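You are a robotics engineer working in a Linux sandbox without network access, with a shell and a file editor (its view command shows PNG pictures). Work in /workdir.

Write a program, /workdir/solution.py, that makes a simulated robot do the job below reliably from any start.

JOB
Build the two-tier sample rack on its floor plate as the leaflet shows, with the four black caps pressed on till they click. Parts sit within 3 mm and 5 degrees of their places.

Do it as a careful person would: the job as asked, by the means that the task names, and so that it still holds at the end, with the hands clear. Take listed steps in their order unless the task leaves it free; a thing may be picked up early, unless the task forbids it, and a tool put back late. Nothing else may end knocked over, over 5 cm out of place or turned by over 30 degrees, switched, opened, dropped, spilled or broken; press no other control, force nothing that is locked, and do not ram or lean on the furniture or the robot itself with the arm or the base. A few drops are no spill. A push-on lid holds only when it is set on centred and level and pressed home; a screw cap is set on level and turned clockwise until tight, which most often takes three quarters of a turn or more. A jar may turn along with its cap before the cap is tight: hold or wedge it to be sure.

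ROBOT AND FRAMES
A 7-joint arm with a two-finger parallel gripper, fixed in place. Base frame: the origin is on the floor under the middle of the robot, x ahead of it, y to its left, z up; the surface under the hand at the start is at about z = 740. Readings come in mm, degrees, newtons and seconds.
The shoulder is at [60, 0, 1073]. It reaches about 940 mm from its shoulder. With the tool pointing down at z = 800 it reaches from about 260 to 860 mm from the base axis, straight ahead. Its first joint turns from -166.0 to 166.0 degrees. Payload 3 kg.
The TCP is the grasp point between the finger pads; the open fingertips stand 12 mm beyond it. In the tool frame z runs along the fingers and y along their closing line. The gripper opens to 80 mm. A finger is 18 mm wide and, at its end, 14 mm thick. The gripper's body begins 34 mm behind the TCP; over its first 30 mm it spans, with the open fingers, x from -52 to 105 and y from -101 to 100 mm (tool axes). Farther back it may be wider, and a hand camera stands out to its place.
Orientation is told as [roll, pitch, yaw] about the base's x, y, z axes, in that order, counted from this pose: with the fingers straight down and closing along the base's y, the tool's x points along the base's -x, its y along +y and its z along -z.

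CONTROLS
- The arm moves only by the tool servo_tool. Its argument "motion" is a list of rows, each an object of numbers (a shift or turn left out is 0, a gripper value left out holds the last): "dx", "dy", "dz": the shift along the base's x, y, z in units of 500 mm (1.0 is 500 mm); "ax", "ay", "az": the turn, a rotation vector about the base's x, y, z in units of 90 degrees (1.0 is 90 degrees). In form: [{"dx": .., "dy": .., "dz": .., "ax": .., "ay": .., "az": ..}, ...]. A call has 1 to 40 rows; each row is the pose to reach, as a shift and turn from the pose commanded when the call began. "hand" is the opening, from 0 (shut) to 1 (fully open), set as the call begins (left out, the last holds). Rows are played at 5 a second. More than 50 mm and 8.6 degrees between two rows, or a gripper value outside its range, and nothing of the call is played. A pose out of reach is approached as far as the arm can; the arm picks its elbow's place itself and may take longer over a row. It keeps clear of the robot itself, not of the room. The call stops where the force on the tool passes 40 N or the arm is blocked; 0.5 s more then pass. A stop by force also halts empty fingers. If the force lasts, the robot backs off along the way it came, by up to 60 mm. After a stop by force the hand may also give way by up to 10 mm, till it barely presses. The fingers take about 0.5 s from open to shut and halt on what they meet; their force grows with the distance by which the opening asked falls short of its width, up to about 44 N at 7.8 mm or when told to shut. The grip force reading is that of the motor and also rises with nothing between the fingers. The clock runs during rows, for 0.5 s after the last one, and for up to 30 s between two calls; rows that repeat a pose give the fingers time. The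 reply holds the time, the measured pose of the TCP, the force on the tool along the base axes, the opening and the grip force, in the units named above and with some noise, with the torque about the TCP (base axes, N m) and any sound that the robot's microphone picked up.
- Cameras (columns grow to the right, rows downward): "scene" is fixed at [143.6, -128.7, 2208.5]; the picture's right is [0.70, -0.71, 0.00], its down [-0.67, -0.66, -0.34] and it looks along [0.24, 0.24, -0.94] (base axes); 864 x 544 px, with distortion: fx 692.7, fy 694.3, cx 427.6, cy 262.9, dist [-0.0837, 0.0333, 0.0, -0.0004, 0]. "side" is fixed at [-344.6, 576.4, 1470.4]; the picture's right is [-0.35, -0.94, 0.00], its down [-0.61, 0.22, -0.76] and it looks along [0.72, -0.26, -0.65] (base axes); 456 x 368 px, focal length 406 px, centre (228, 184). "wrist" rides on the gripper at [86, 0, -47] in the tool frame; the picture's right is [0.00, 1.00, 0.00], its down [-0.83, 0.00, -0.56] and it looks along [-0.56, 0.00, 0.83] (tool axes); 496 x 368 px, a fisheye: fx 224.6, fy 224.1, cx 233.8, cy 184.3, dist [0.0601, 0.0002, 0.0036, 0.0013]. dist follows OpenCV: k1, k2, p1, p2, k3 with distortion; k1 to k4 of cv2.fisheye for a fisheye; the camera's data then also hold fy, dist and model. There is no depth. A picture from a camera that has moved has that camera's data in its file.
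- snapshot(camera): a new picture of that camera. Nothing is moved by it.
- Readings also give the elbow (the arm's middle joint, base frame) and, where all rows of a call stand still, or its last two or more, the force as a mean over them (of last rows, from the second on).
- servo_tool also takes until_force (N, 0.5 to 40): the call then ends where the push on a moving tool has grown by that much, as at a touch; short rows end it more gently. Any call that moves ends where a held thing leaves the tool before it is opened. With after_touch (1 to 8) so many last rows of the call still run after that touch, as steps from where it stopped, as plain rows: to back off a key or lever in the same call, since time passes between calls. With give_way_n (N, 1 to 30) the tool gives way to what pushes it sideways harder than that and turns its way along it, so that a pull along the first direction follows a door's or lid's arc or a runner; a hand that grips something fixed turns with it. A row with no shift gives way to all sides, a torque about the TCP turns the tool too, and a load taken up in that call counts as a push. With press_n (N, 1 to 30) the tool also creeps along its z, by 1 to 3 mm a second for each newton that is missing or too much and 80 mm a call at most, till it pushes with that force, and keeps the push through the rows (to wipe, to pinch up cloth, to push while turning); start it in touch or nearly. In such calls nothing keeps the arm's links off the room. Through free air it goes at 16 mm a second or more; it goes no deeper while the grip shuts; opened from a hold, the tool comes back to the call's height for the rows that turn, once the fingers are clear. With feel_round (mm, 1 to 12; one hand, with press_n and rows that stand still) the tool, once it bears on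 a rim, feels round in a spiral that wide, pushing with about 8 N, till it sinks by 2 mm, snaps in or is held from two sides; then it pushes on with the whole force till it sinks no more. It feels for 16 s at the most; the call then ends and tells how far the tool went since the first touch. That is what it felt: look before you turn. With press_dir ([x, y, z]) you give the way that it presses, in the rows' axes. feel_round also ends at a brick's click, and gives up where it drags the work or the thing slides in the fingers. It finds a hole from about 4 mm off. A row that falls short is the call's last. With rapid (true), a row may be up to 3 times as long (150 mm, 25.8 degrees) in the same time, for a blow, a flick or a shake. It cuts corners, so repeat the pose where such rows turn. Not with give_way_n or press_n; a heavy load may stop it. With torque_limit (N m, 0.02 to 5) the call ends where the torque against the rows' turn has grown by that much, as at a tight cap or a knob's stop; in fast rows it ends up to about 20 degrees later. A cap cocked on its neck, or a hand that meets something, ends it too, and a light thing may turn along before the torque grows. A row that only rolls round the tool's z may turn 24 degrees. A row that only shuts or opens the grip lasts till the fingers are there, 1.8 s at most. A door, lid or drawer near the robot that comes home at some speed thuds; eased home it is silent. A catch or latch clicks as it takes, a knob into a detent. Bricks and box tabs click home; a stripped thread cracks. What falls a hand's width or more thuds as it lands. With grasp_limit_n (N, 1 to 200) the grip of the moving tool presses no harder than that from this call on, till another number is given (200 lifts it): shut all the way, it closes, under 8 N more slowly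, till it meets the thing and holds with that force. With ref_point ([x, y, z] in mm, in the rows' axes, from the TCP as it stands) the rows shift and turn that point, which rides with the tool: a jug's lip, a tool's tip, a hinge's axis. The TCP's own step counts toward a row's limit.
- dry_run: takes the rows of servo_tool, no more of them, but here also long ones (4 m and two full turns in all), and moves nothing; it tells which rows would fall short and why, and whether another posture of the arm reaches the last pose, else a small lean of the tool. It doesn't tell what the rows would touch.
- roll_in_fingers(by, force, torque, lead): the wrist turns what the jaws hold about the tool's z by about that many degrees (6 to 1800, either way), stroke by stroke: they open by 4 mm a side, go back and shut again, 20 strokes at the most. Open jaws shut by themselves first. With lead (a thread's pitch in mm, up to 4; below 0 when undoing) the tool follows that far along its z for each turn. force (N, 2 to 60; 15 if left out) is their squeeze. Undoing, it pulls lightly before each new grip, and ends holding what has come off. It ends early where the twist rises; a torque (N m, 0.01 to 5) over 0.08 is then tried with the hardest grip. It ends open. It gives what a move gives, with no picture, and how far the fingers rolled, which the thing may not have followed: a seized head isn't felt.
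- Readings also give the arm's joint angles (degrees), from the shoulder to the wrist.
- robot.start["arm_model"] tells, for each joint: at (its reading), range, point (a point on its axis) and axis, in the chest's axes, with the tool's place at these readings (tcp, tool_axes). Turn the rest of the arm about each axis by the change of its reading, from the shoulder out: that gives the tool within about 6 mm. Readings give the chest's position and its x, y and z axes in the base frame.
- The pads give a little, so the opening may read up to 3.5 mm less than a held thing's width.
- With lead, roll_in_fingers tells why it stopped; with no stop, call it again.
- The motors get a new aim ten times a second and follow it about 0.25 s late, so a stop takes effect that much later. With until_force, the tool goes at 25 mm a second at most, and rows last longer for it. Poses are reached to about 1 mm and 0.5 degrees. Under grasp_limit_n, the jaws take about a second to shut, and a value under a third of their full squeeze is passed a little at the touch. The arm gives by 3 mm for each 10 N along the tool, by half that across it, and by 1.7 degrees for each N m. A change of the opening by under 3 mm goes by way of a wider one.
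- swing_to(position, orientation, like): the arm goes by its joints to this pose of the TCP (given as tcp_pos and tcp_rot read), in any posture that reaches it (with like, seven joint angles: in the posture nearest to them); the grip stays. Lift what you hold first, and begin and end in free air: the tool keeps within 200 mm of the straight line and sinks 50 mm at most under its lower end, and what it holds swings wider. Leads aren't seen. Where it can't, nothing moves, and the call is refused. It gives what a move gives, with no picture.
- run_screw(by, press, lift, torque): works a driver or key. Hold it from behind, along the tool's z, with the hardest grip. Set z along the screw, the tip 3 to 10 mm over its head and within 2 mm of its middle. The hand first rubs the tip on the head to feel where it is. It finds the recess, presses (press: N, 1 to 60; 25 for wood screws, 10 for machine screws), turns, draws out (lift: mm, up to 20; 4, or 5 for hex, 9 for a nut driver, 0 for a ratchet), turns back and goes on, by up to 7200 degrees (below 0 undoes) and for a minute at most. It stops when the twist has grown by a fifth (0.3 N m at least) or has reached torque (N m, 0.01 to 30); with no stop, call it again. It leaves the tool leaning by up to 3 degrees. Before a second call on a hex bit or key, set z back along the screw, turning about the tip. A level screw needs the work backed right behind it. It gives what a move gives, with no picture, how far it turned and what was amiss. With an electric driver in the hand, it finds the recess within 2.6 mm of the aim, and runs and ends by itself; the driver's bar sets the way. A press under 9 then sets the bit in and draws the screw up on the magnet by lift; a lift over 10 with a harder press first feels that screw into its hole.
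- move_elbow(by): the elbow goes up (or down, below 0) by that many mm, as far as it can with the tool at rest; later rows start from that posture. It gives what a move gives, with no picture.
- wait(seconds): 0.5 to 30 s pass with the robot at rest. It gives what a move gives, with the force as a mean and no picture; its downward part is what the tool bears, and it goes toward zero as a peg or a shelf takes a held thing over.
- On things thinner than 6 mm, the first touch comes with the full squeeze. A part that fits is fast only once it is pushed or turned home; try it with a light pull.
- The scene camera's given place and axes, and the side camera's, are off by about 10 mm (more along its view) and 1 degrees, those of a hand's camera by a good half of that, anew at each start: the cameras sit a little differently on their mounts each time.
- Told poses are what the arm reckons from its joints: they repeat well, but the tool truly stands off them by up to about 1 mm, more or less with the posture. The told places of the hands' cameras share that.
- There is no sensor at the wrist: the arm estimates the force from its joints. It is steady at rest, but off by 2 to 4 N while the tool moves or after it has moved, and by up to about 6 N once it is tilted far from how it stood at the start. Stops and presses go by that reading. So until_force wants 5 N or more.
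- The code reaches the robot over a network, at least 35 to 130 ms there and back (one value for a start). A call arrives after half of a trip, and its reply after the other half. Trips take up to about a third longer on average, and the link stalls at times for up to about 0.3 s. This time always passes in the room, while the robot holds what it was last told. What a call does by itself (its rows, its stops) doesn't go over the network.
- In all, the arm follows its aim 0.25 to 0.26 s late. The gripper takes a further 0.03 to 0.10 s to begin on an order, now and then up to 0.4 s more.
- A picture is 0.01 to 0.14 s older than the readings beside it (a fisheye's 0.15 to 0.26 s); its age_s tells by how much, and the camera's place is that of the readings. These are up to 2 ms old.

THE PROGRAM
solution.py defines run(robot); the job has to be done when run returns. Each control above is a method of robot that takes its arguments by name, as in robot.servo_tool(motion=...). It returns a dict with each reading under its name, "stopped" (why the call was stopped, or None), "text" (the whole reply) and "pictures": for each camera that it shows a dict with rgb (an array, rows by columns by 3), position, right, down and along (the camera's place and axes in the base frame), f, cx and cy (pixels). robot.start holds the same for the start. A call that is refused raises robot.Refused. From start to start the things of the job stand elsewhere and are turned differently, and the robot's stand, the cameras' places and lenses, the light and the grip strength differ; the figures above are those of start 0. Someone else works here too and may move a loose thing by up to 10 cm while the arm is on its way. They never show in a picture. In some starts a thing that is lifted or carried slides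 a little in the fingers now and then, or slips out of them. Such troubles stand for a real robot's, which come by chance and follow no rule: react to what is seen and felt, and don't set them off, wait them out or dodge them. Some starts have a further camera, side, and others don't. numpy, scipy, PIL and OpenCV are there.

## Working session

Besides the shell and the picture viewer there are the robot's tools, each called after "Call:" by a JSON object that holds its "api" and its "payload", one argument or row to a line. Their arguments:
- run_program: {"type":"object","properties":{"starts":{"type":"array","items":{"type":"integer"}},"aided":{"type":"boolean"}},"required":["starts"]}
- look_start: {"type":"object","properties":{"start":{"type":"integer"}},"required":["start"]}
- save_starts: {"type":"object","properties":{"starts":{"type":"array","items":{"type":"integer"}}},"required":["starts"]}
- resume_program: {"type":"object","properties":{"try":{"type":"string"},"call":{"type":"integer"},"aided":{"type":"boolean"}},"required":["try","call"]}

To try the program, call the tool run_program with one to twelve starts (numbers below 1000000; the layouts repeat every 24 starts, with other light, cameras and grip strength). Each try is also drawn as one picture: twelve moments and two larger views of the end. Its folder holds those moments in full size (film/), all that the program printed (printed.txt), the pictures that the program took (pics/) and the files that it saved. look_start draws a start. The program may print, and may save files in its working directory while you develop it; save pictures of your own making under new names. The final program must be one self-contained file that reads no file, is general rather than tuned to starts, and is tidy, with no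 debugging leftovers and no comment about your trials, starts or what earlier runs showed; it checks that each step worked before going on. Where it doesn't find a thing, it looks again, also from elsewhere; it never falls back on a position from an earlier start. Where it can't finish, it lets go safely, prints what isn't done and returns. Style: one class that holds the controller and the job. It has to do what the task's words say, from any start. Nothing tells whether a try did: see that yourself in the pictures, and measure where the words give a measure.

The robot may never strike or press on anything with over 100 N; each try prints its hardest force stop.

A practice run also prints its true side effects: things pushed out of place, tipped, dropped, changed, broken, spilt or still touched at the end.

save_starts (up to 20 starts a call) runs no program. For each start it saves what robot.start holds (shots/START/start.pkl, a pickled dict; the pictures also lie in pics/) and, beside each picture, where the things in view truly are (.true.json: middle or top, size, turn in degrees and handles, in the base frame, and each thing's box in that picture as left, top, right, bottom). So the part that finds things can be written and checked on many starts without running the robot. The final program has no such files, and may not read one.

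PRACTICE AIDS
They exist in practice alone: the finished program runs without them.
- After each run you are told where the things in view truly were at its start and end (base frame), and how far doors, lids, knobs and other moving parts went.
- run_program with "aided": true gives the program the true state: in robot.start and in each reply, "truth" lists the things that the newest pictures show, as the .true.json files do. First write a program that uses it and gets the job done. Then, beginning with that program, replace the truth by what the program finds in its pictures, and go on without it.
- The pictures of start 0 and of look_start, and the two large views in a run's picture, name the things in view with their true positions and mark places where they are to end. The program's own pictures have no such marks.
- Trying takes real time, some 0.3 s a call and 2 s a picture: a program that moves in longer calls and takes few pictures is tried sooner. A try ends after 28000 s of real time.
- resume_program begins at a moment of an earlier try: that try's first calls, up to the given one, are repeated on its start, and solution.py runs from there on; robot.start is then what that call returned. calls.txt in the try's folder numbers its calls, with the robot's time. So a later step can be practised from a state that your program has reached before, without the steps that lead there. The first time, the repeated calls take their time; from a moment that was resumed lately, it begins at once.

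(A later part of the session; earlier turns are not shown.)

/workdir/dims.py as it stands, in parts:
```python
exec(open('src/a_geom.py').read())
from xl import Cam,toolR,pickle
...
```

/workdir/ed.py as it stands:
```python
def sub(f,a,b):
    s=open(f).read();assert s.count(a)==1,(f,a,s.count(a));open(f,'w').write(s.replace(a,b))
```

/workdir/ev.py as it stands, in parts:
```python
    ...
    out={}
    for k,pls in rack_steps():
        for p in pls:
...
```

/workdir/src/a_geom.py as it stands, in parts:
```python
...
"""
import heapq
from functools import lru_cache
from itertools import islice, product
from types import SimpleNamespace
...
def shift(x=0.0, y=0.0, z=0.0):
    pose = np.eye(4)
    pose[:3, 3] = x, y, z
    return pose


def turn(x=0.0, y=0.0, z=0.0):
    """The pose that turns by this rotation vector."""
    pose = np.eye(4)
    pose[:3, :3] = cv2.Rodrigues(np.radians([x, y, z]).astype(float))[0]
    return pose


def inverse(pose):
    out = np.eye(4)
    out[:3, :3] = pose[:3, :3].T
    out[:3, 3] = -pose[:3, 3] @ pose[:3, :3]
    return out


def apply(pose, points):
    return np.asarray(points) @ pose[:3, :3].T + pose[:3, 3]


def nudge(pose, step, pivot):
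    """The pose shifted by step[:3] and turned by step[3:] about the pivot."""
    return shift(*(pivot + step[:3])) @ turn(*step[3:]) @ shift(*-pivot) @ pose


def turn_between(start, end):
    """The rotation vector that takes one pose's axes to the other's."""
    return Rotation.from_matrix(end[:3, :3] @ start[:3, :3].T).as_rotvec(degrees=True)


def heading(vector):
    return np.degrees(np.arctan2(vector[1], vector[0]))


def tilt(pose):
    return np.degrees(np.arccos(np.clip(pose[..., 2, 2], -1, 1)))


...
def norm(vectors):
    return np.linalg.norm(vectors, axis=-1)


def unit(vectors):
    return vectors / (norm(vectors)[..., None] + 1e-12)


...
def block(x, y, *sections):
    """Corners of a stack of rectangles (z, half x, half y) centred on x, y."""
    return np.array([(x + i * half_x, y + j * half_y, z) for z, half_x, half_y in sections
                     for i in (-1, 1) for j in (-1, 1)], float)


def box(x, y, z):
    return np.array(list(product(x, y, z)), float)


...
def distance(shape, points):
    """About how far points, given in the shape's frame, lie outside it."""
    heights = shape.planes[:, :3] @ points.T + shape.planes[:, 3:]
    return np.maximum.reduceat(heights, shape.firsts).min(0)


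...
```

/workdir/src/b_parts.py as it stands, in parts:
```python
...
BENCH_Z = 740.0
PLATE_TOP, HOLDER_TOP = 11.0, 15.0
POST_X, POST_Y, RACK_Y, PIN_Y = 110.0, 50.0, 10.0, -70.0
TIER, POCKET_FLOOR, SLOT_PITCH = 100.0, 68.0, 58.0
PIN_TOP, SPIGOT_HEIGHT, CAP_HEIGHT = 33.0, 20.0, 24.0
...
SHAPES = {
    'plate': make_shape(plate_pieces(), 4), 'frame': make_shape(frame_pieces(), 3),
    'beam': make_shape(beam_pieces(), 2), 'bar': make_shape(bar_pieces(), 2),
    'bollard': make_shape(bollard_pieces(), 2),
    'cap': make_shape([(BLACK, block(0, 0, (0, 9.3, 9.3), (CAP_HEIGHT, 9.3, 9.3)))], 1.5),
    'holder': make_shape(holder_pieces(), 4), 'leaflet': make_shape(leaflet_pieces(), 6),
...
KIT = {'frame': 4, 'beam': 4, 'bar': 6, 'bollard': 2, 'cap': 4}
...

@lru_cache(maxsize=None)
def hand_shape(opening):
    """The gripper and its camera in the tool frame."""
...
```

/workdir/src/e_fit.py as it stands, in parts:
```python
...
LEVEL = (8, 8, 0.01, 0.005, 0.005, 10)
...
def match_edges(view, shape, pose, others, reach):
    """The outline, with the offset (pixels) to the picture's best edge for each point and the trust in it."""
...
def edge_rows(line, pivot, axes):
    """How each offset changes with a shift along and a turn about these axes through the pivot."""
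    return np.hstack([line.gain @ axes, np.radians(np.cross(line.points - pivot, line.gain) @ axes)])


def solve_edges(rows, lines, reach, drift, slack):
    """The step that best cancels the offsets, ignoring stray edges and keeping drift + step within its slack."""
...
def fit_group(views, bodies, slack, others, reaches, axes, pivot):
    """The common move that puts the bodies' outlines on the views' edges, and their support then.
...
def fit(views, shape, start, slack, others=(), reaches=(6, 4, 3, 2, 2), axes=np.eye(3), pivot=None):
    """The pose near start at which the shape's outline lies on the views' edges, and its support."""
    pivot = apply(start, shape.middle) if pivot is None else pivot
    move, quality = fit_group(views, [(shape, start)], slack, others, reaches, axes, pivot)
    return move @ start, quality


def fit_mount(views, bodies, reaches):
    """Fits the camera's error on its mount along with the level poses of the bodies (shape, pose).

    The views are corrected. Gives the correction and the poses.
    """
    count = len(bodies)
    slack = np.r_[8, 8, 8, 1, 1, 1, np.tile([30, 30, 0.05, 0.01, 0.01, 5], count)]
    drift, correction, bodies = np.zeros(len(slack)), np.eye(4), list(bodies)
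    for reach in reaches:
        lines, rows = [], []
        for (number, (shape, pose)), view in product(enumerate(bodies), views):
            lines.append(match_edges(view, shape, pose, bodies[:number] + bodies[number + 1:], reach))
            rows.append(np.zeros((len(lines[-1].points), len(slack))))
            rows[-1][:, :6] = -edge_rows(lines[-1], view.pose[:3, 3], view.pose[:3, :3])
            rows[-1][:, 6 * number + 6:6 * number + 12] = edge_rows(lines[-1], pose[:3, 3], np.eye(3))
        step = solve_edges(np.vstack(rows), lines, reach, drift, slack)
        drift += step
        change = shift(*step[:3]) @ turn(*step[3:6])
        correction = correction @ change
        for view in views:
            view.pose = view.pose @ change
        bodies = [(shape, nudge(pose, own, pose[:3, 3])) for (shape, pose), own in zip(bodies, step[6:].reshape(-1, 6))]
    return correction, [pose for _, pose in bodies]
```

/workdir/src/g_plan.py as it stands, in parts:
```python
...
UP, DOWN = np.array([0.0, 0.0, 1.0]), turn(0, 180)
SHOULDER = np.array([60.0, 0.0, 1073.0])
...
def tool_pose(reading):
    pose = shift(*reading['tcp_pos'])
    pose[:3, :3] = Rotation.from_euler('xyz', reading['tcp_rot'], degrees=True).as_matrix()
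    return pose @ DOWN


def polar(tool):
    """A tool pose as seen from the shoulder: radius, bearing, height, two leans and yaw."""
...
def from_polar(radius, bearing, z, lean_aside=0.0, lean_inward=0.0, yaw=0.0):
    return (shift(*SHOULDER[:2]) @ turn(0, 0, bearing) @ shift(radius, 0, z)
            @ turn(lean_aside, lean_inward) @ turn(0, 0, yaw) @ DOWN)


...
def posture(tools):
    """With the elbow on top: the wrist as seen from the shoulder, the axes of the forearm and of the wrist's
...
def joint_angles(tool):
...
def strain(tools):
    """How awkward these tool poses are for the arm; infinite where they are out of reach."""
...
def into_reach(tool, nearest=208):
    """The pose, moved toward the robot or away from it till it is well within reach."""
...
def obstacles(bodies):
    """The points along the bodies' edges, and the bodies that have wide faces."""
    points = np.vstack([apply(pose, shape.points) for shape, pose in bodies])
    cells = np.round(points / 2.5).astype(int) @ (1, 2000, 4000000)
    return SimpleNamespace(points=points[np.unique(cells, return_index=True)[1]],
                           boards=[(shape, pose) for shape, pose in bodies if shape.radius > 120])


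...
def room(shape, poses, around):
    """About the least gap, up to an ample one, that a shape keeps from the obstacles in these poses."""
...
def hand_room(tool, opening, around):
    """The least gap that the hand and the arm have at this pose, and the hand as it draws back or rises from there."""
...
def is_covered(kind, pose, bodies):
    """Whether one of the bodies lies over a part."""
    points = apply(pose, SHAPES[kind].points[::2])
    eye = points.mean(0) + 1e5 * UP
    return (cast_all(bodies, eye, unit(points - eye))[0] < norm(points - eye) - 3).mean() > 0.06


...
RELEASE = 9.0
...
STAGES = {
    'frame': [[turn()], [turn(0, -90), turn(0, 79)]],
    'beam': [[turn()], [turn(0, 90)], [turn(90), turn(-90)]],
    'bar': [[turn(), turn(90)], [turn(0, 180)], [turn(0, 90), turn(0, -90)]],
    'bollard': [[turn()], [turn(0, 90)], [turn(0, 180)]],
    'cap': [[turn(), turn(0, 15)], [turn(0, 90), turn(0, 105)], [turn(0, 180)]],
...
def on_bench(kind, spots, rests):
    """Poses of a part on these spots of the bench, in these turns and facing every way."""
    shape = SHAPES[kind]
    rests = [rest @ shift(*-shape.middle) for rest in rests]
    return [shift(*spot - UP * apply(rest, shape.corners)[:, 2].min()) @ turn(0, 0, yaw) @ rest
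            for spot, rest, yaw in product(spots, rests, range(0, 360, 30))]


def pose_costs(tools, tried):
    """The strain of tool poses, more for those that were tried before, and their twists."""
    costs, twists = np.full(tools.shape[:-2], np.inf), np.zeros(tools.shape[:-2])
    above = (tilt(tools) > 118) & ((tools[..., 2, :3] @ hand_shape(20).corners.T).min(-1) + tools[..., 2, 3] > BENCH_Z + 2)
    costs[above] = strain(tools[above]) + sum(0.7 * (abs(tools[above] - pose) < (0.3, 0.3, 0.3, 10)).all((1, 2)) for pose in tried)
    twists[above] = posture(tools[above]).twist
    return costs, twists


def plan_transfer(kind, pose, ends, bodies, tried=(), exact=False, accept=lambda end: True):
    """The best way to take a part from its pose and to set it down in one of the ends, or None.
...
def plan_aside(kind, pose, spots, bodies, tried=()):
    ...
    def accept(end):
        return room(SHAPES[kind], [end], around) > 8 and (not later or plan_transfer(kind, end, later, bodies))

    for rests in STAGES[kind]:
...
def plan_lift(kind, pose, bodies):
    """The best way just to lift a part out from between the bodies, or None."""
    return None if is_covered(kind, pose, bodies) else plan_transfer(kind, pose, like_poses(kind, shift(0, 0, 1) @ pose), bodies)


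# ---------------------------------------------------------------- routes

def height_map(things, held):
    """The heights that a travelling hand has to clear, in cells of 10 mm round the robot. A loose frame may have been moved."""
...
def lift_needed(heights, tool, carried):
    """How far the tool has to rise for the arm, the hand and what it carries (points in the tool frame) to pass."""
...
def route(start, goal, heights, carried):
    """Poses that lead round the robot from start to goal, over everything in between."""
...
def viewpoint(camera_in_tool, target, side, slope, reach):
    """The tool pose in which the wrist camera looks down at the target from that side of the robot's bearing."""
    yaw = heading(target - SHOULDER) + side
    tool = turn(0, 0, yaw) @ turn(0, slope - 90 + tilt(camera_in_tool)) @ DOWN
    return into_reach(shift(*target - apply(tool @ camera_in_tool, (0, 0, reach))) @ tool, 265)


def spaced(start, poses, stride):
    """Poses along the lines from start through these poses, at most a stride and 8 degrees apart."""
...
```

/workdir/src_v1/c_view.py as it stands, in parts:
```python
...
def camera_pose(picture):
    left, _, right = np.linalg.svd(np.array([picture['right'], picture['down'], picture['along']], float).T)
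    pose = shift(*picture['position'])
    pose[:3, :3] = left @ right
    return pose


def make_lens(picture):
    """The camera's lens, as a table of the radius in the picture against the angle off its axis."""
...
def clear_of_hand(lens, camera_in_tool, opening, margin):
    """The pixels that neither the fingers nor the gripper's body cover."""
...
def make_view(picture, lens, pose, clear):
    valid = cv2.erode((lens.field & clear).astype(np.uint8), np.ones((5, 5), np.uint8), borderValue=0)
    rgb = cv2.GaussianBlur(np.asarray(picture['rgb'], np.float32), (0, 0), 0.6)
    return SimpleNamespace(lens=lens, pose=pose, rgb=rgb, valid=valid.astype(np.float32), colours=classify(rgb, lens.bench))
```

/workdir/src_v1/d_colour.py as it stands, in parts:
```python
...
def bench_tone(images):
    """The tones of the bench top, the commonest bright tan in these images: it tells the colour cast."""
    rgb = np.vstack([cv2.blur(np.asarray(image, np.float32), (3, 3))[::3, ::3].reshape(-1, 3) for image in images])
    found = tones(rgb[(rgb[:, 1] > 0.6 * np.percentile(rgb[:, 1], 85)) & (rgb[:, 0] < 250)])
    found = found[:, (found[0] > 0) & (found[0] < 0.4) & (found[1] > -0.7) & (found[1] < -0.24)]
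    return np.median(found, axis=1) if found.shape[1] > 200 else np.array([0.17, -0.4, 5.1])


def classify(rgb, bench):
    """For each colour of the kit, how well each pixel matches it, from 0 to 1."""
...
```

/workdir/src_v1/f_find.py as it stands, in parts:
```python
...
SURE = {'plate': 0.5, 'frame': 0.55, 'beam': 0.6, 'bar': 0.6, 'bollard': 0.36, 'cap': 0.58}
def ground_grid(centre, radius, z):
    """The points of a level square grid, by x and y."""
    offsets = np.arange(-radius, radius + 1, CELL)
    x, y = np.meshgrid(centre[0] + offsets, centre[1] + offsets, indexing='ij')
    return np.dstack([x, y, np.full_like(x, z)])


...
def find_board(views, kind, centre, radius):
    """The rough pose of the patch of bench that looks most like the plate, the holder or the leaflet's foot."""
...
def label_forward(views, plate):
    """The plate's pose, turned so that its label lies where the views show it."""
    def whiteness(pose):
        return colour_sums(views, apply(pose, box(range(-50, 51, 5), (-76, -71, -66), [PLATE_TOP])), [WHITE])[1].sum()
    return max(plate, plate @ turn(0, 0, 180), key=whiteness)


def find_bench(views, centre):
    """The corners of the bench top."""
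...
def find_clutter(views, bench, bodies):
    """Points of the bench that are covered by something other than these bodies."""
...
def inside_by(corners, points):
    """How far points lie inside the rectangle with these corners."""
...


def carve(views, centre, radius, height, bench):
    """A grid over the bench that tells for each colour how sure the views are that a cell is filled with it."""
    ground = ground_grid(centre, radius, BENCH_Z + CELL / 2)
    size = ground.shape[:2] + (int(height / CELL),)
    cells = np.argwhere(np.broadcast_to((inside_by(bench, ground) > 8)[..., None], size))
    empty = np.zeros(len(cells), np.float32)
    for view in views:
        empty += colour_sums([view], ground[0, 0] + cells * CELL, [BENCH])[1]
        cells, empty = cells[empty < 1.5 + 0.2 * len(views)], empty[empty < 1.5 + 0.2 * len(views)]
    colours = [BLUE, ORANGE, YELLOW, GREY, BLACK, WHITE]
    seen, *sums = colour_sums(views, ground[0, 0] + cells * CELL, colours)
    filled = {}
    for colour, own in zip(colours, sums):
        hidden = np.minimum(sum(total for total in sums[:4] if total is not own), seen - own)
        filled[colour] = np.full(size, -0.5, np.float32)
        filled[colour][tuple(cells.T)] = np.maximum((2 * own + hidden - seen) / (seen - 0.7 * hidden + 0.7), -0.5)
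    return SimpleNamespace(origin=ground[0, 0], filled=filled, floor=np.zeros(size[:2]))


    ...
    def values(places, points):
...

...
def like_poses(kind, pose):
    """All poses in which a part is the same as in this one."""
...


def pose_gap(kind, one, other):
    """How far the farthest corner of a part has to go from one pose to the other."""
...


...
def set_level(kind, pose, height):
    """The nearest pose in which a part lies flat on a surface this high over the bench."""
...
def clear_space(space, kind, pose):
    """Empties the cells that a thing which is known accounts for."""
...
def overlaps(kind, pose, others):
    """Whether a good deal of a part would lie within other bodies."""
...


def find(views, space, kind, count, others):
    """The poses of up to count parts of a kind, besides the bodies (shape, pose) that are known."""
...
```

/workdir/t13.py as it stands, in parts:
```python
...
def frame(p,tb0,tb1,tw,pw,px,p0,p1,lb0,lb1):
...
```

```bash
cd /workdir && cat > src/h_job.py <<'EOF'
# ---------------------------------------------------------------- the job

def rack_places():
    """The leaflet's steps, part by part: the kind of the part and its pose on the plate."""
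    places = [('bollard', shift(x, PIN_Y, PLATE_TOP)) for x in (-POST_X, POST_X)]
    for z in (PLATE_TOP, PLATE_TOP + TIER):
        places += [('frame', shift(-POST_X, RACK_Y, z)), ('frame', shift(POST_X, RACK_Y, z) @ turn(0, 0, 180))]
        places += [('beam', shift(0, RACK_Y + y, z + POCKET_FLOOR)) for y in (POST_Y, -POST_Y)]
        places += [('bar', shift(x, RACK_Y, z + POCKET_FLOOR + 4.5)) for x in (0, -SLOT_PITCH, SLOT_PITCH)]
    return places + [('cap', shift(x, RACK_Y + y, PLATE_TOP + 2 * TIER))
                     for x in (-POST_X, POST_X) for y in (-POST_Y, POST_Y)]


PLACES = rack_places()
ROW_KEYS, STILL = ('dx', 'dy', 'dz', 'ax', 'ay', 'az'), [np.zeros(6)] * 3
# How far over its place a part hangs clear of the rack, and where it enters its guides.
CLEAR = {'bollard': 40, 'frame': 35, 'beam': 62, 'bar': 50, 'cap': 35}
ENTRY = {'bollard': 29, 'frame': 25, 'beam': 35, 'bar': 19, 'cap': 25}
# How far off its place a part may be seen, and how far over it it may be felt, and still be home.
SEEN_HOME, FELT_HOME = 4.5, 7.5
HOVER, CAP_PRESS = 80.0, 25.0
# How many actions may pass without a further part being built in, and how many of them a setback counts for.
PATIENCE, SETBACK = 70, 5


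class RackBuilder:
    """Drives the arm and builds the rack. An action that goes wrong raises RuntimeError and is made good."""

    def __init__(self, robot):
        self.robot, self.reading = robot, robot.start
        picture = robot.start['pictures']['wrist']
        self.lens, self.mount = make_lens(picture), np.eye(4)
        self.camera = inverse(self.tool) @ camera_pose(picture)
        self.things, self.plate, self.holder, self.bench, self.clutter = [], None, None, None, None
        self.held, self.in_hand, self.grip_width = None, None, 0.0
        self.focus, self.tried, self.rounds, self.clicked = None, [], 0, False

    def log(self, *words):  # DEV
        print('%4.0f' % self.reading['time'], *[np.round(w, 2 if np.ndim(w) == 0 else 1).tolist() if isinstance(w, (float, np.ndarray, np.floating)) else w for w in words], file=LOG, flush=True)  # DEV

    # ------------------------------------------------------------ what is known

    def bodies(self, *without):
        return [(SHAPES[thing.kind], thing.pose) for thing in self.things
                if all(thing is not other for other in without)]

    def loose(self, *kinds):
        return [thing for thing in self.things if thing.kind in (kinds or KIT) and thing.place is None]

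    def built(self):
        return [thing for thing in self.things if thing.place is not None]

    def open_places(self):
        return sorted(set(range(len(PLACES))) - {thing.place for thing in self.things})

    def missing(self):
        counts = {kind: count - sum(thing.kind == kind for thing in self.things) for kind, count in KIT.items()}
        return {kind: count for kind, count in counts.items() if count}

    def add(self, kind, pose):
        self.things.append(SimpleNamespace(kind=kind, pose=pose, place=None, seen_closely=False))
        return self.things[-1]

    def forget(self, *things):
        self.things = [other for other in self.things if all(other is not thing for thing in things)]

    def rack_distance(self, thing):
        """How far a part's middle lies outside the rack's posts."""
        local = apply(inverse(self.plate.pose), middle_of(thing))
        return norm(np.maximum(abs(local[:2] - (0, RACK_Y)) - (POST_X, POST_Y), 0))

    # ------------------------------------------------------------ moving

    @property
    def tool(self):
        return tool_pose(self.reading)

    def note(self, reading):
        """Takes in the robot's reply, and checks that a held part is still there."""
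        way = np.subtract(reading['tcp_pos'], self.reading['tcp_pos'])
        self.reading = reading
        self.clicked |= 'snap' in reading['text'].partition('heard')[2]
        dev_reading(self)  # DEV
        if self.held:
            self.held.pose = self.tool @ self.in_hand
            if reading['width'] < self.grip_width - 5:
                lost, self.held = self.held, None
                self.forget(lost)
                self.focus, self.tried = middle_of(lost) - unit(way) * min(norm(way), 110), []
                raise RuntimeError(f'a {lost.kind} slipped out of the fingers')

    def servo(self, steps, **options):
        """Plays rows, each a shift and a turn from where the tool is."""
        rows = [dict(zip(ROW_KEYS, map(float, np.divide(step, (500, 500, 500, 90, 90, 90))))) for step in steps]
        self.note(self.robot.servo_tool(motion=rows, **options))

    def move(self, poses, stride=45, rest=2, **options):
        """Goes through these poses. False where a touch stopped it."""
        while poses:
            start = self.tool
            poses = spaced(start, poses, stride)
            batch = list(takewhile(lambda pose: norm(turn_between(start, pose)) < 150, poses[:38]))
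            poses = poses[len(batch):]
            batch += [] if poses else batch[-1:] * rest
            self.servo([np.r_[pose[:3, 3] - start[:3, 3], turn_between(start, pose)] for pose in batch], **options)
            if self.reading['stopped']:
                return False
            if 'out of reach' in self.reading['text'] and not is_near(self.tool, batch[-1], 3, 2):
                raise RuntimeError('a pose was out of reach')
        return True

    def set_hand(self, opening):
        self.servo(STILL, hand=float(opening / 80))

    def carried(self):
        """Points of the open hand and of what it holds, in the tool frame."""
        points = hand_shape(80).points[::3]
        return np.vstack([points, apply(self.in_hand, SHAPES[self.held.kind].points[::3])]) if self.held else points

    def raised(self, pose, way=UP):
        """The pose, moved this way till it is clear of everything, and brought within reach."""
        heights, carried = height_map(self.things, self.held), self.carried()
        for _ in range(2):
            pose = shift(*way * lift_needed(heights, into_reach(pose), carried) / way[2]) @ pose
        return into_reach(shift(0, 0, lift_needed(heights, into_reach(pose), carried)) @ pose)

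    def travel(self, goal, **options):
        dev_drop(self, route(self.tool, goal, height_map(self.things, self.held), self.carried()))  # DEV
        if not self.move(route(self.tool, goal, height_map(self.things, self.held), self.carried()), **options):
            self.focus = self.tool[:3, 3]
            raise RuntimeError('the hand was stopped on its way')

    def hover(self, pose, way=UP, **options):
        """Travels as near to a pose as is clear of everything."""
        self.travel(self.raised(pose, way), **options)
        self.right_elbow()

    def right_elbow(self):
        """The arm lets its elbow drift aside; this brings it back on top, in steps so small that the tool stays put."""
        start, arm, goal = self.reading, posture(self.tool), joint_angles(self.tool)
        aside = abs((start['elbow'] - SHOULDER) @ unit(np.cross(UP, arm.wrist)))
        if arm.bend > 15 and (aside > 30 or abs(start['joint angles'][2]) > 40):
            with suppress(self.robot.Refused):
                for angles in np.linspace(start['joint angles'], goal, int(aside / 80) + 2)[1:]:
                    self.note(self.robot.swing_to(position=start['tcp_pos'], orientation=start['tcp_rot'],
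                                                  like=angles.tolist()))
            self.log('swung', aside, 'to', (self.reading['elbow'] - SHOULDER) @ unit(np.cross(UP, arm.wrist)), self.reading['joint angles'], 'in', self.reading['time'] - start['time'])  # DEV

    # ------------------------------------------------------------ seeing

    def look(self, margin=5):
        shot = self.robot.snapshot(camera='wrist')
        picture = shot['pictures']['wrist']
        dev_picture(self, picture, shot)  # DEV
        clear = clear_of_hand(self.lens, self.camera @ self.mount, self.reading['width'], margin)
        return make_view(picture, self.lens, camera_pose(picture) @ self.mount, clear)

    def look_from(self, poses, margin=5):
        views = []
        for pose in poses:
            self.hover(pose, unit(UP - 2 * (pose @ self.camera)[:3, 2]), hand=1.0)
            views.append(self.look(margin))
        return views

    def look_at(self, spot, stations, margin=5):
        """Pictures of a spot from these stations: each a side, a slope and a distance."""
        return self.look_from([viewpoint(self.camera, spot, *station) for station in stations], margin)

    def overview(self, spot, margin=5):
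        """Pictures of the whole bench round this spot, from higher than anything on it."""
        bearing = heading(spot - SHOULDER) + 12 * self.next_round()
        inner = [from_polar(390, bearing + side, 1040, 0, 10) for side in (56, 28, 0, -28, -56)]
        outer = [from_polar(620, bearing + side, 1050, -10, 3, 70) for side in (-62, -36, -10, 16, 42)]
        return self.look_from(inner + outer, margin)

    def next_round(self):
        """0, 1 and -1 in turn, so that one round of pictures is not taken from where the last one was."""
        self.rounds += 1
        return self.rounds % 3 - 1

    def survey(self):
        """Finds the plate, checks the camera's mount against it, and then finds everything else."""
        lenses = [(picture, make_lens(picture)) for picture in self.robot.start['pictures'].values()]
        views = [make_view(picture, lens, camera_pose(picture), lens.field) for picture, lens in lenses]
        rough = (self.plate.pose if self.plate else find_board(views, 'plate', (400, 0), 700))[:3, 3]
        self.things, self.mount = [], np.eye(4)
        views = self.overview(rough, 14)
        self.lens.bench = bench_tone([view.rgb for view in views])
        for view in views:
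            view.colours = classify(view.rgb, self.lens.bench)
        self.plate = self.add('plate', find_board(views, 'plate', rough, 400))
        middle = self.plate.pose[:3, 3]
        leaflet = self.add('leaflet', find_board(views, 'leaflet', middle, 600))
        views += self.look_at(middle, [(90, 56, 290), (165, 75, 270), (80, 80, 235), (0, 50, 280), (0, 82, 230),
                                       (-85, 60, 290)], 14)
        self.mount, self.plate.pose = fit_mount(views, label_forward(views, self.plate.pose))
        self.log('mount', self.mount[:3, 3], turn_between(np.eye(4), self.mount), 'plate', self.plate.pose[:3, 3], heading(self.plate.pose[:3, 0]), 'q', fit(views, SHAPES['plate'], self.plate.pose, LEVEL, reaches=())[1])  # DEV
        if fit(views, SHAPES['plate'], self.plate.pose, LEVEL, reaches=())[1] < SURE['plate']:
            raise RuntimeError('the floor plate was not found')
        self.holder = self.add('holder', find_board(views, 'holder', middle, 600))
        for thing in leaflet, self.holder:
            thing.pose = fit(views, SHAPES[thing.kind], thing.pose, LEVEL, self.bodies(thing), (10, 6, 4, 3, 2))[0]
        self.bench = find_bench(views, middle)
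        self.find_missing(views, middle, 720, 148)
        self.clutter = find_clutter(views, self.bench, self.bodies())

    def find_missing(self, views, centre, radius, height):
        if self.missing():
            space = carve(views, centre, radius, height, self.bench)
            for thing in self.things:
                clear_space(space, thing.kind, thing.pose)
            for kind, count in self.missing().items():
                for pose in find(views, space, kind, count, self.bodies()):
                    self.add(kind, pose)
                    if self.clutter is not None or tilt(pose) > 15: self.log('found', kind, pose[:3, 3], tilt(pose), 'rack', self.rack_distance(self.things[-1]))  # DEV
        self.log('missing', self.missing())  # DEV

    def refit(self, views, thing):
        """Updates a loose part's pose. False where the views don't show a part there."""
        level = len(views) == 1 or abs(thing.pose[2, :3]).max() > 0.99999
        pose, quality = fit(views, SHAPES[thing.kind], thing.pose, LEVEL if level else (4, 4, 1, 1, 1, 3),
                            self.bodies(thing), (12, 8, 5, 3, 2) if len(views) == 1 else (6, 4, 3, 2))
        if len(views) == 1 or quality < SURE[thing.kind]: self.log('refit', thing.kind, thing.place, pose[:3, 3], 'by', pose_gap(thing.kind, pose, thing.pose), 'q', quality)  # DEV
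        if quality < 0.85 * SURE[thing.kind]:
            return False
        if thing.place is None:
            thing.pose = pose
        return pose_gap(thing.kind, pose, thing.pose) < SEEN_HOME

    def refit_rack(self, views, guess=np.eye(4), reaches=(8, 4, 2)):
        """Updates the pose of the plate and of all that is built on it. False where the views don't show it."""
        rack = [self.plate] + self.built()
        move, quality = fit_group(views, [(SHAPES[thing.kind], guess @ thing.pose) for thing in rack], LEVEL,
                                  self.bodies(*rack), reaches, np.eye(3), apply(guess, self.plate.pose[:3, 3]))
        self.log('rack by', apply(move @ guess, self.plate.pose[:3, 3]) - self.plate.pose[:3, 3], heading((move @ guess)[:3, 0]), 'q', quality)  # DEV
        if quality > SURE['plate']:
            for thing in rack:
                thing.pose = move @ guess @ thing.pose
        return quality > SURE['plate']

    def review(self, views, things, *space):
        """Checks the rack and these parts against the views, and looks for the parts that aren't where they were.

        A part of the rack stays in its place unless it is found elsewhere.
        """
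        if not self.refit_rack(views):
            rough = find_board(views, 'plate', self.plate.pose[:3, 3], 320)
            rough = rough @ turn(0, 0, 180 * (rough[:3, 0] @ self.plate.pose[:3, 0] < 0))
            self.refit_rack(views, rough @ inverse(self.plate.pose), (14, 10, 6, 4, 2))
        unseen = [thing for thing in things if not self.refit(views, thing)]
        self.forget(*unseen)
        self.find_missing(views, *space)
        for thing in unseen:
            if thing.place is not None and thing.kind in self.missing():
                self.things += [] if overlaps(thing.kind, thing.pose, self.bodies()) else [thing]

    def look_around(self, spot):
        """Looks anew at all that lies round a spot."""
        def near(things):
            return [thing for thing in things if norm((middle_of(thing) - spot)[:2]) < 200]

        spot, turned = np.r_[spot[:2], BENCH_Z + 10], 22 * self.next_round()
        stations = [(-85, 62, 280), (0, 80, 260), (0, 55, 280), (85, 62, 280), (165, 70, 270)]
        views = self.look_at(spot, [(side + turned, slope, reach) for side, slope, reach in stations])
        parts = self.loose() + [thing for thing in self.built() if thing.kind != 'cap']
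        self.review(views, near(parts), spot, 300, 280)
        for thing in near(self.loose()):
            thing.seen_closely = True

    def search(self, spot):
        """Looks for the parts that are missing: round this spot, and then all over the bench."""
        if self.missing():
            self.look_around(spot)
        if self.missing():
            self.find_missing(self.overview(self.plate.pose[:3, 3]), self.plate.pose[:3, 3], 720, 148)

    def comb_bench(self, kind):
        """Looks closely at one patch of the bench after another till a part of this kind turns up."""
        middle = self.plate.pose[:3, 3]
        spots = apply(self.plate.pose, box(range(-520, 521, 260), range(-260, 261, 260), [0]))
        for spot in sorted(spots[inside_by(self.bench, spots) > 0], key=lambda spot: norm(spot - middle)):
            self.look_around(spot)
            if self.loose(kind):
                return
        raise LookupError(f'no further {kind} is to be found')

    # ------------------------------------------------------------ handling

    def approach(self, thing, tool, opening):
        """Brings the hand over a part and looks that it still lies there. Gives the tool's pose at the part."""
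        on_part, over = inverse(thing.pose) @ tool, into_reach(tool @ shift(0, 0, -HOVER), 190)
        trusted, thing.seen_closely = thing.seen_closely, False
        self.focus = middle_of(thing)
        self.tried.append(tool)
        self.hover(over, -tool[:3, 2], hand=float(opening / 80))
        if not is_near(self.tool, over, 25, 5) and not self.move([over], 5, until_force=10):
            raise RuntimeError(f'the hand met something over a {thing.kind}')
        views = [self.look()]
        if not (self.refit(views, thing) if thing.place is None else self.refit_rack(views)) and not trusted:
            raise RuntimeError(f'a {thing.kind} is not where it was')
        if hand_room(thing.pose @ on_part, opening, obstacles(self.bodies(thing))) < 0.5:
            raise RuntimeError(f'there is no room beside a {thing.kind}')
        return thing.pose @ on_part

    def pick(self, thing, plan):
        self.log('PICK', thing.kind, 'tilt', tilt(thing.pose), polar(plan.tool), 'grasp', plan.grasp.pose[:3, 3], 'open', plan.opening, 'cost', plan.cost)  # DEV
        tool = self.approach(thing, plan.tool, plan.opening)
        if not self.move([tool @ shift(0, 0, -45), tool], 5, until_force=10):
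            raise RuntimeError(f'the hand met something beside a {thing.kind}')
        self.set_hand(0)
        self.log('width', self.reading['width'], 'off', apply(inverse(tool), self.tool[:3, 3]), self.reading['contact_force'])  # DEV
        if not -3.5 < self.reading['width'] - plan.grasp.width < 2:
            self.set_hand(plan.opening)
            self.forget(thing)
            raise RuntimeError(f'the fingers missed a {thing.kind}')
        self.held, self.grip_width, thing.place, self.clicked = thing, self.reading['width'], None, False
        self.in_hand = shift(*apply(inverse(self.tool), tool[:3, 3]) * (1, 0, 1)) @ inverse(plan.grasp.pose)
        self.tried.append(plan.end @ plan.grasp.pose)
        if not self.move([shift(0, 0, 25) @ self.tool], 8, 0):
            raise RuntimeError(f'a {thing.kind} is caught')

    def holding_at(self, pose, height=0.0):
        """The tool pose that holds the part this high over a pose."""
        return shift(0, 0, height) @ pose @ inverse(self.in_hand)

    def refit_held(self, view):
        """Updates the pose of the part in the fingers, in which it may have sunk and, if it is long, tipped."""
        pitch = 3 if self.held.kind in ('frame', 'beam') else 0.05
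        pose, quality = fit([view], SHAPES[self.held.kind], self.held.pose, (0.05, 0.3, 3, 0.05, pitch, 0.3),
                            self.bodies(self.held), (12, 8, 5, 3, 2), self.tool[:3, :3], self.tool[:3, 3])
        change = inverse(self.tool) @ pose @ inverse(self.in_hand)  # DEV
        self.log('in hand by', change[:3, 3], turn_between(np.eye(4), change), 'q', quality)  # DEV
        if quality > 0.3:
            self.held.pose, self.in_hand = pose, inverse(self.tool) @ pose

    def let_go(self):
        """Takes the push off the part, opens the fingers a little and draws them back."""
        if self.reading['contact_force'][2] > 6:
            self.servo([(0, 0, min(3, 0.3 * (self.reading['contact_force'][2] - 4)), 0, 0, 0)])
        thing, self.held = self.held, None
        self.set_hand(self.grip_width + RELEASE)
        self.move([self.tool @ shift(0, 0, -30), into_reach(self.tool @ shift(0, 0, -70), 190)], 15)
        return thing

    def set_down(self, pose):
        """Sets the held part on the bench, and looks how it has come to rest unless it stands upright."""
        self.hover(self.holding_at(pose, 40))
        self.refit_held(self.look(2))
        if self.move([self.holding_at(pose, 30), self.holding_at(pose, 9)], 5, 0, until_force=8):
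            self.move([self.holding_at(pose, -4)], 1.5, 0, until_force=5)
        height = self.held.pose[2, 3] - pose[2, 3]
        self.log('set down at', height, self.reading['contact_force'], 'tilt', tilt(pose), polar(self.tool))  # DEV
        self.held.pose = settled(self.held.kind, pose)
        self.in_hand = inverse(self.tool) @ self.held.pose
        thing = self.let_go()
        if tilt(pose) > 20 or height > FELT_HOME:
            self.look_around(middle_of(thing))

    def line_up(self, place):
        """Holds the part exactly over a place on the plate."""
        for _ in range(3):
            view, before = self.look(2), self.tool
            self.refit_held(view)
            if not self.refit_rack([view]):
                raise RuntimeError('the rack is not where it was')
            self.move([self.holding_at(self.plate.pose @ place, CLEAR[self.held.kind])], 10)
            if is_near(self.tool, before, 2.5, 1.5):
                return

    def lower(self, target):
        """Lowers the held part into its guides, feeling for them where it must. Gives how far it stays over home."""
        if self.move([self.holding_at(target, ENTRY[self.held.kind])], 5, until_force=8):
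            self.log('entry off', (inverse(target) @ self.held.pose)[:3, 3])  # DEV
            self.move([self.holding_at(target, -5)], 2, 0, until_force=9)
        self.log('seat', (inverse(target) @ self.held.pose)[:3, 3], self.reading['contact_force'])  # DEV
        if FELT_HOME < self.held.pose[2, 3] - target[2, 3] < ENTRY[self.held.kind]:
            self.servo(STILL, press_n=12, feel_round=4, press_dir=[0, 0, -1])
            self.log('felt', (inverse(target) @ self.held.pose)[:3, 3], self.reading['contact_force'])  # DEV
        return self.held.pose[2, 3] - target[2, 3]

    def insert(self, place):
        """Sets the held part into a place on the plate, and looks that it sits there."""
        kind, heights = self.held.kind, []
        self.travel(self.holding_at(self.plate.pose @ place, CLEAR[kind]))
        self.focus = middle_of(self.held)
        for _ in range(2):
            self.line_up(place)
            heights.append(self.lower(self.plate.pose @ place))
            if heights[-1] < FELT_HOME:
                break
            self.move([shift(0, 0, CLEAR[kind] - heights[-1]) @ self.tool], 8)
        else:
            if kind in ('cap', 'bollard') and min(heights) > SPIGOT_HEIGHT - 3:
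                self.in_hand = self.in_hand @ shift(*2 * SHAPES[kind].middle) @ turn(0, 180)
                raise RuntimeError(f'a {kind} seems to be upside down')
            raise RuntimeError(f'a {kind} did not go home')
        thing = self.let_go()
        self.set_hand(80)
        view = self.look()
        self.refit_rack([view])
        target = self.plate.pose @ place
        thing.pose, quality = fit([view], SHAPES[kind], target, (1, 1, 0.01, 0.005, 0.005, 1), self.bodies(thing),
                                  (5, 3, 2))
        self.log('PLACED', kind, (inverse(target) @ thing.pose)[:3, 3], turn_between(np.eye(4), inverse(target) @ thing.pose), 'q', quality)  # DEV
        if kind == 'cap':
            thing.pose = target
        elif quality < 0.8 * SURE[kind] or pose_gap(kind, thing.pose, target) > SEEN_HOME:
            self.forget(thing)
            raise RuntimeError(f'a {kind} is not seen in its place')

    def press_cap(self, cap):
        """Presses a cap home with the tips of the shut fingers, and feels that it is there."""
        tool = min((pose @ shift(0, 0, CAP_HEIGHT + 13.5) @ DOWN for pose in like_poses('cap', cap.pose)),
                   key=lambda pose: strain(pose) + abs(posture(pose).twist - posture(self.tool).twist) / 90)
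        self.focus = middle_of(cap)
        self.travel(self.raised(tool), hand=0.0)
        if self.move([shift(0, 0, 6) @ tool], 5, 0, until_force=8):
            self.move([shift(0, 0, -3) @ tool], 2, 0, until_force=6)
        if self.tool[2, 3] < tool[2, 3] + FELT_HOME:
            self.servo(STILL * 4, press_n=CAP_PRESS, press_dir=[0, 0, -1])
        height = self.tool[2, 3] - tool[2, 3]
        self.log('cap pressed', height, self.reading['contact_force'], 'clicked', self.clicked)  # DEV
        self.move([shift(0, 0, 40) @ tool], 8, 0)
        if abs(height) > (4 if self.clicked else 2.5):
            self.forget(cap)
            raise RuntimeError('a cap is not felt in its place')

    # ------------------------------------------------------------ getting at parts

    def free_spots(self, thing, count=3):
        """Places on the bench, the best first, where a part would lie freely and within easy reach."""
        others = [other for other in self.things if other is not thing]
        points = [apply(other.pose, SHAPES[other.kind].points[::4]) for other in others]
        tall = [own for own, other in zip(points, others) if other.kind in ('plate', 'frame', 'leaflet')]
        spots = ground_grid(self.plate.pose[:3, 3], 640, BENCH_Z)[::4, ::4].reshape(-1, 3)
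        size, radius = SHAPES[thing.kind].radius, norm(spots[:, :2] - SHOULDER[:2])
        gaps = [cKDTree(np.vstack(group)[:, :2]).query(spots[:, :2])[0] for group in (points + [self.clutter], tall)]
        spare = np.min([gaps[0] - max(size, 35), gaps[1] - 130, inside_by(self.bench, spots) - size - 60,
                        radius - 340, 700 - radius], axis=0)
        chosen = []
        for _ in range(count):
            chosen.append(spots[spare.argmax()])
            spare[norm(spots - chosen[-1]) < 70] = -np.inf
        return chosen

    def plan_aside(self, thing, *ignored):
        bodies = self.bodies(thing, *ignored)
        if not is_covered(thing.kind, thing.pose, bodies):
            plans = (plan_aside(thing.kind, thing.pose, self.free_spots(thing, count), bodies, self.tried)
                     for count in (2, 6))
            return next(filter(None, plans), None)
        return None

    def put_aside(self, thing):
        """Moves a part to a free spot, and turns it toward upright. False where the hand can't get at it."""
        plan = self.plan_aside(thing)
        self.log('aside', thing.kind, thing.place, plan and plan.end[:3, 3], plan and tilt(plan.end))  # DEV
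        if plan:
            self.pick(thing, plan)
            self.set_down(plan.end)
        return bool(plan)

    def drag(self, thing):
        """Draws a flat part toward easy reach under the tips of the shut fingers. False where that is no help."""
        tool, pull = plan_drag(thing.kind, thing.pose, self.bodies(thing), self.tried)
        if tool is None:
            return False
        self.log('DRAG', thing.kind, polar(tool), pull)  # DEV
        tool = self.approach(thing, tool, 0)
        if not self.move([tool @ shift(0, 0, -25), shift(0, 0, 6) @ tool], 5, 0, until_force=10):
            raise RuntimeError(f'the hand met something over a {thing.kind}')
        self.move([shift(0, 0, -4) @ tool], 2, 0, until_force=5)
        before = self.tool[:2, 3]
        self.servo(np.outer(np.linspace(0, 1, 21), np.r_[pull, 0, 0, 0, 0]), press_n=7, press_dir=[0, 0, -1])
        thing.pose = shift(*self.tool[:2, 3] - before) @ thing.pose
        self.move([shift(0, 0, 40) @ self.tool], 10, 0)
        self.look_around(middle_of(thing))
        return True

    def unblock(self, thing):
        """Puts aside a loose part that keeps the hand from this one. False where there is none."""
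        near = [other for other in self.loose() if other is not thing and gap_between(thing, other) < 100]
        if not self.plan_aside(thing, *near):
            return False
        near.sort(key=lambda other: (not self.plan_aside(thing, other), gap_between(thing, other)))
        return any(map(self.put_aside, near))

    def dismantle(self):
        """Takes a part of the latest step out of the rack again. False where that can't be done."""
        parts = sorted((thing for thing in self.built() if thing.kind != 'cap'), key=lambda thing: -thing.place)
        return any(map(self.put_aside, takewhile(lambda thing: thing.kind == parts[0].kind, parts)))

    def dig_out(self, thing):
        """Takes a part out of the rack where the rack keeps the hand from this one."""
        return bool(self.plan_aside(thing, *self.built(), *self.loose())) and self.dismantle()

    def free(self, things):
        """Does one thing toward having one of these parts upright and easy to take. False where nothing helps."""
        return any(way(thing) for way in (self.put_aside, self.drag, self.unblock, self.dig_out) for thing in things)

    def is_stray(self, thing, coming):
        """Whether a loose part has fallen over, lies on the plate, or is shut in once the coming body is built in."""
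        local = apply(inverse(self.plate.pose) @ thing.pose, SHAPES[thing.kind].points)
        if (abs(local[:, :2]) < (130, 82)).all(1).any():
            return True
        if tilt(thing.pose) > 15 and (thing.kind != 'frame' or coming[0] is SHAPES['frame']):
            return True
        if self.rack_distance(thing) > 180:
            return False
        beside = plan_lift(thing.kind, thing.pose, self.bodies(*self.loose()) + [coming])
        alone = plan_lift(thing.kind, thing.pose, self.bodies(*self.loose(), *self.built()))
        return bool(alone) and (not beside or beside.cost > alone.cost + 1.5)

    # ------------------------------------------------------------ the steps

    def choose(self, kind, target):
        """The loose part to bring to the target, and the plan for it. Those that lean or lie near the rack go first."""
        choices = []
        for thing in sorted(self.loose(kind), key=lambda thing: (tilt(thing.pose) < 5, self.rack_distance(thing))):
            bodies = self.bodies(thing)
            if not is_covered(kind, thing.pose, bodies):
                plan = plan_transfer(kind, thing.pose, like_poses(kind, target), bodies, self.tried, exact=True)
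                if plan and plan.cost < 2:
                    return thing, plan
                choices += [(thing, plan)] if plan else []
        return min(choices, key=lambda choice: choice[1].cost, default=(None, None))

    def adopt(self):
        """Counts the loose parts that sit in open places to the rack; a cap is first pressed home."""
        for number in self.open_places():
            kind, target = PLACES[number][0], self.plate.pose @ PLACES[number][1]
            for thing in self.loose(kind):
                if pose_gap(kind, thing.pose, target) < SEEN_HOME:
                    thing.pose = target
                    if kind == 'cap':
                        self.press_cap(thing)
                    thing.place, self.tried = number, []

    def advance(self, number):
        """Does one thing toward filling this place."""
        kind, target = PLACES[number][0], self.plate.pose @ PLACES[number][1]
        if any(thing.place > number and thing.kind != kind for thing in self.built()) and self.dismantle():
            return
        thing, plan = self.choose(kind, target)
        if self.free([other for other in self.loose()
                      if other is not thing and self.is_stray(other, (SHAPES[kind], target))]):
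            return
        if plan:
            place = inverse(self.plate.pose) @ plan.end
            self.pick(thing, plan)
            self.insert(place)
        elif not self.free(self.loose(kind)):
            if kind not in self.missing():
                self.focus = middle_of(self.loose(kind)[0])
                self.forget(self.loose(kind)[0])
                raise RuntimeError(f'no {kind} can be got at')
            self.comb_bench(kind)

    def inspect(self):
        """Looks from three sides whether the parts are still in their places."""
        middle = apply(self.plate.pose, (0, RACK_Y, 130))
        views = self.look_at(middle, [(-70, 50, 270), (0, 45, 270), (0, 80, 270), (70, 50, 270)])
        self.review(views, [thing for thing in self.built() if thing.kind != 'cap'], middle, 300, 280)

    def clear_hand(self):
        """Sets a held part down on a free spot, and draws the hand clear."""
        if self.held:
            kind, around = self.held.kind, obstacles(self.bodies(self.held))
            self.move([shift(0, 0, 20) @ self.tool], 5, 0)
            poses = on_bench(kind, self.free_spots(self.held, 2), sum(STAGES[kind], []))
            poses.sort(key=lambda pose: strain(self.holding_at(pose)) + tilt(pose) / 30)
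            fitting = (pose for pose in poses if hand_room(self.holding_at(pose), self.grip_width + RELEASE, around) > 2)
            self.set_down(next(fitting, poses[0]))
        else:
            with suppress(RuntimeError):
                self.move([into_reach(self.tool @ shift(0, 0, -40), 190)], 10, 0)
        with suppress(RuntimeError):
            self.move([self.raised(self.tool)], 20, 0)
        self.right_elbow()

    def recover(self):
        """Frees the hand and looks at where the trouble was."""
        focus = self.focus
        self.clear_hand()
        if self.clutter is not None:
            self.look_around(focus)
            self.search(self.plate.pose[:3, 3])

    def work(self):
        """Does the next thing that the job needs. True once the rack stands and is checked."""
        if self.clutter is None:
            self.survey()
            self.focus = self.holder.pose[:3, 3]
            self.search(self.focus)
        self.adopt()
        if self.open_places():
            self.advance(self.open_places()[0])
            return False
        self.inspect()
        self.adopt()
        return not self.open_places()

    def build(self):
        best, patience, trouble = 0, PATIENCE, None
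        while patience > 0:
            try:
                if trouble:
                    self.recover()
                if self.work():
                    print('The rack is built.')
                    return
                trouble, patience = None, patience - 1
            except (RuntimeError, self.robot.Refused) as setback:
                print(f'Setback: {setback}.')
                self.log('TROUBLE', str(setback))  # DEV
                trouble, patience = setback, patience - SETBACK
            except LookupError as loss:
                print(f'Setback: {loss}.')
                self.log('TROUBLE', str(loss))  # DEV
                patience -= PATIENCE / 2
            if len(self.built()) > best:
                best, patience = len(self.built()), PATIENCE
        with suppress(RuntimeError, self.robot.Refused):
            self.clear_hand()
        left = Counter(PLACES[number][0] for number in self.open_places())
        print('Not done:', ', '.join(f'{count} x {kind}' for kind, count in left.items()) or 'the last check')


def run(robot):
    try:  # DEV
      dev_setup()  # DEV
      RackBuilder(robot).build()
    finally:  # DEV
      dev_save()  # DEV


EOF
cat > src/i_dev.py <<'EOF'
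import pickle, sys  # DEV
LOG = open('log.txt', 'w') if 'dev' not in sys.modules else sys.stdout  # DEV
RECORD = []  # DEV
DEV = SimpleNamespace(drop=0.0, at=(0.15, 1.0), rng=None, last=None, mode='', kinds=KIT, most=99)  # DEV
def dev_setup(): pass  # DEV
def dev_reading(self):  # DEV
    usual = ('time', 'tcp_', 'contact_', 'torque', 'width', 'finger_', 'joint', 'elbow', 'chest', 'mean', 'truth')  # DEV
    for line in self.reading['text'].split('\n'):  # DEV
        if 'heard' in line or not line.startswith(usual) and 'changed by as much' not in line: self.log('  >>', line[:230], self.reading['tcp_pos'], self.reading['width'])  # DEV
def dev_picture(self, picture, shot):  # DEV
    if 'heard' in shot.get('text', ''): self.log('  >> in shot', shot['text'][:200])  # DEV
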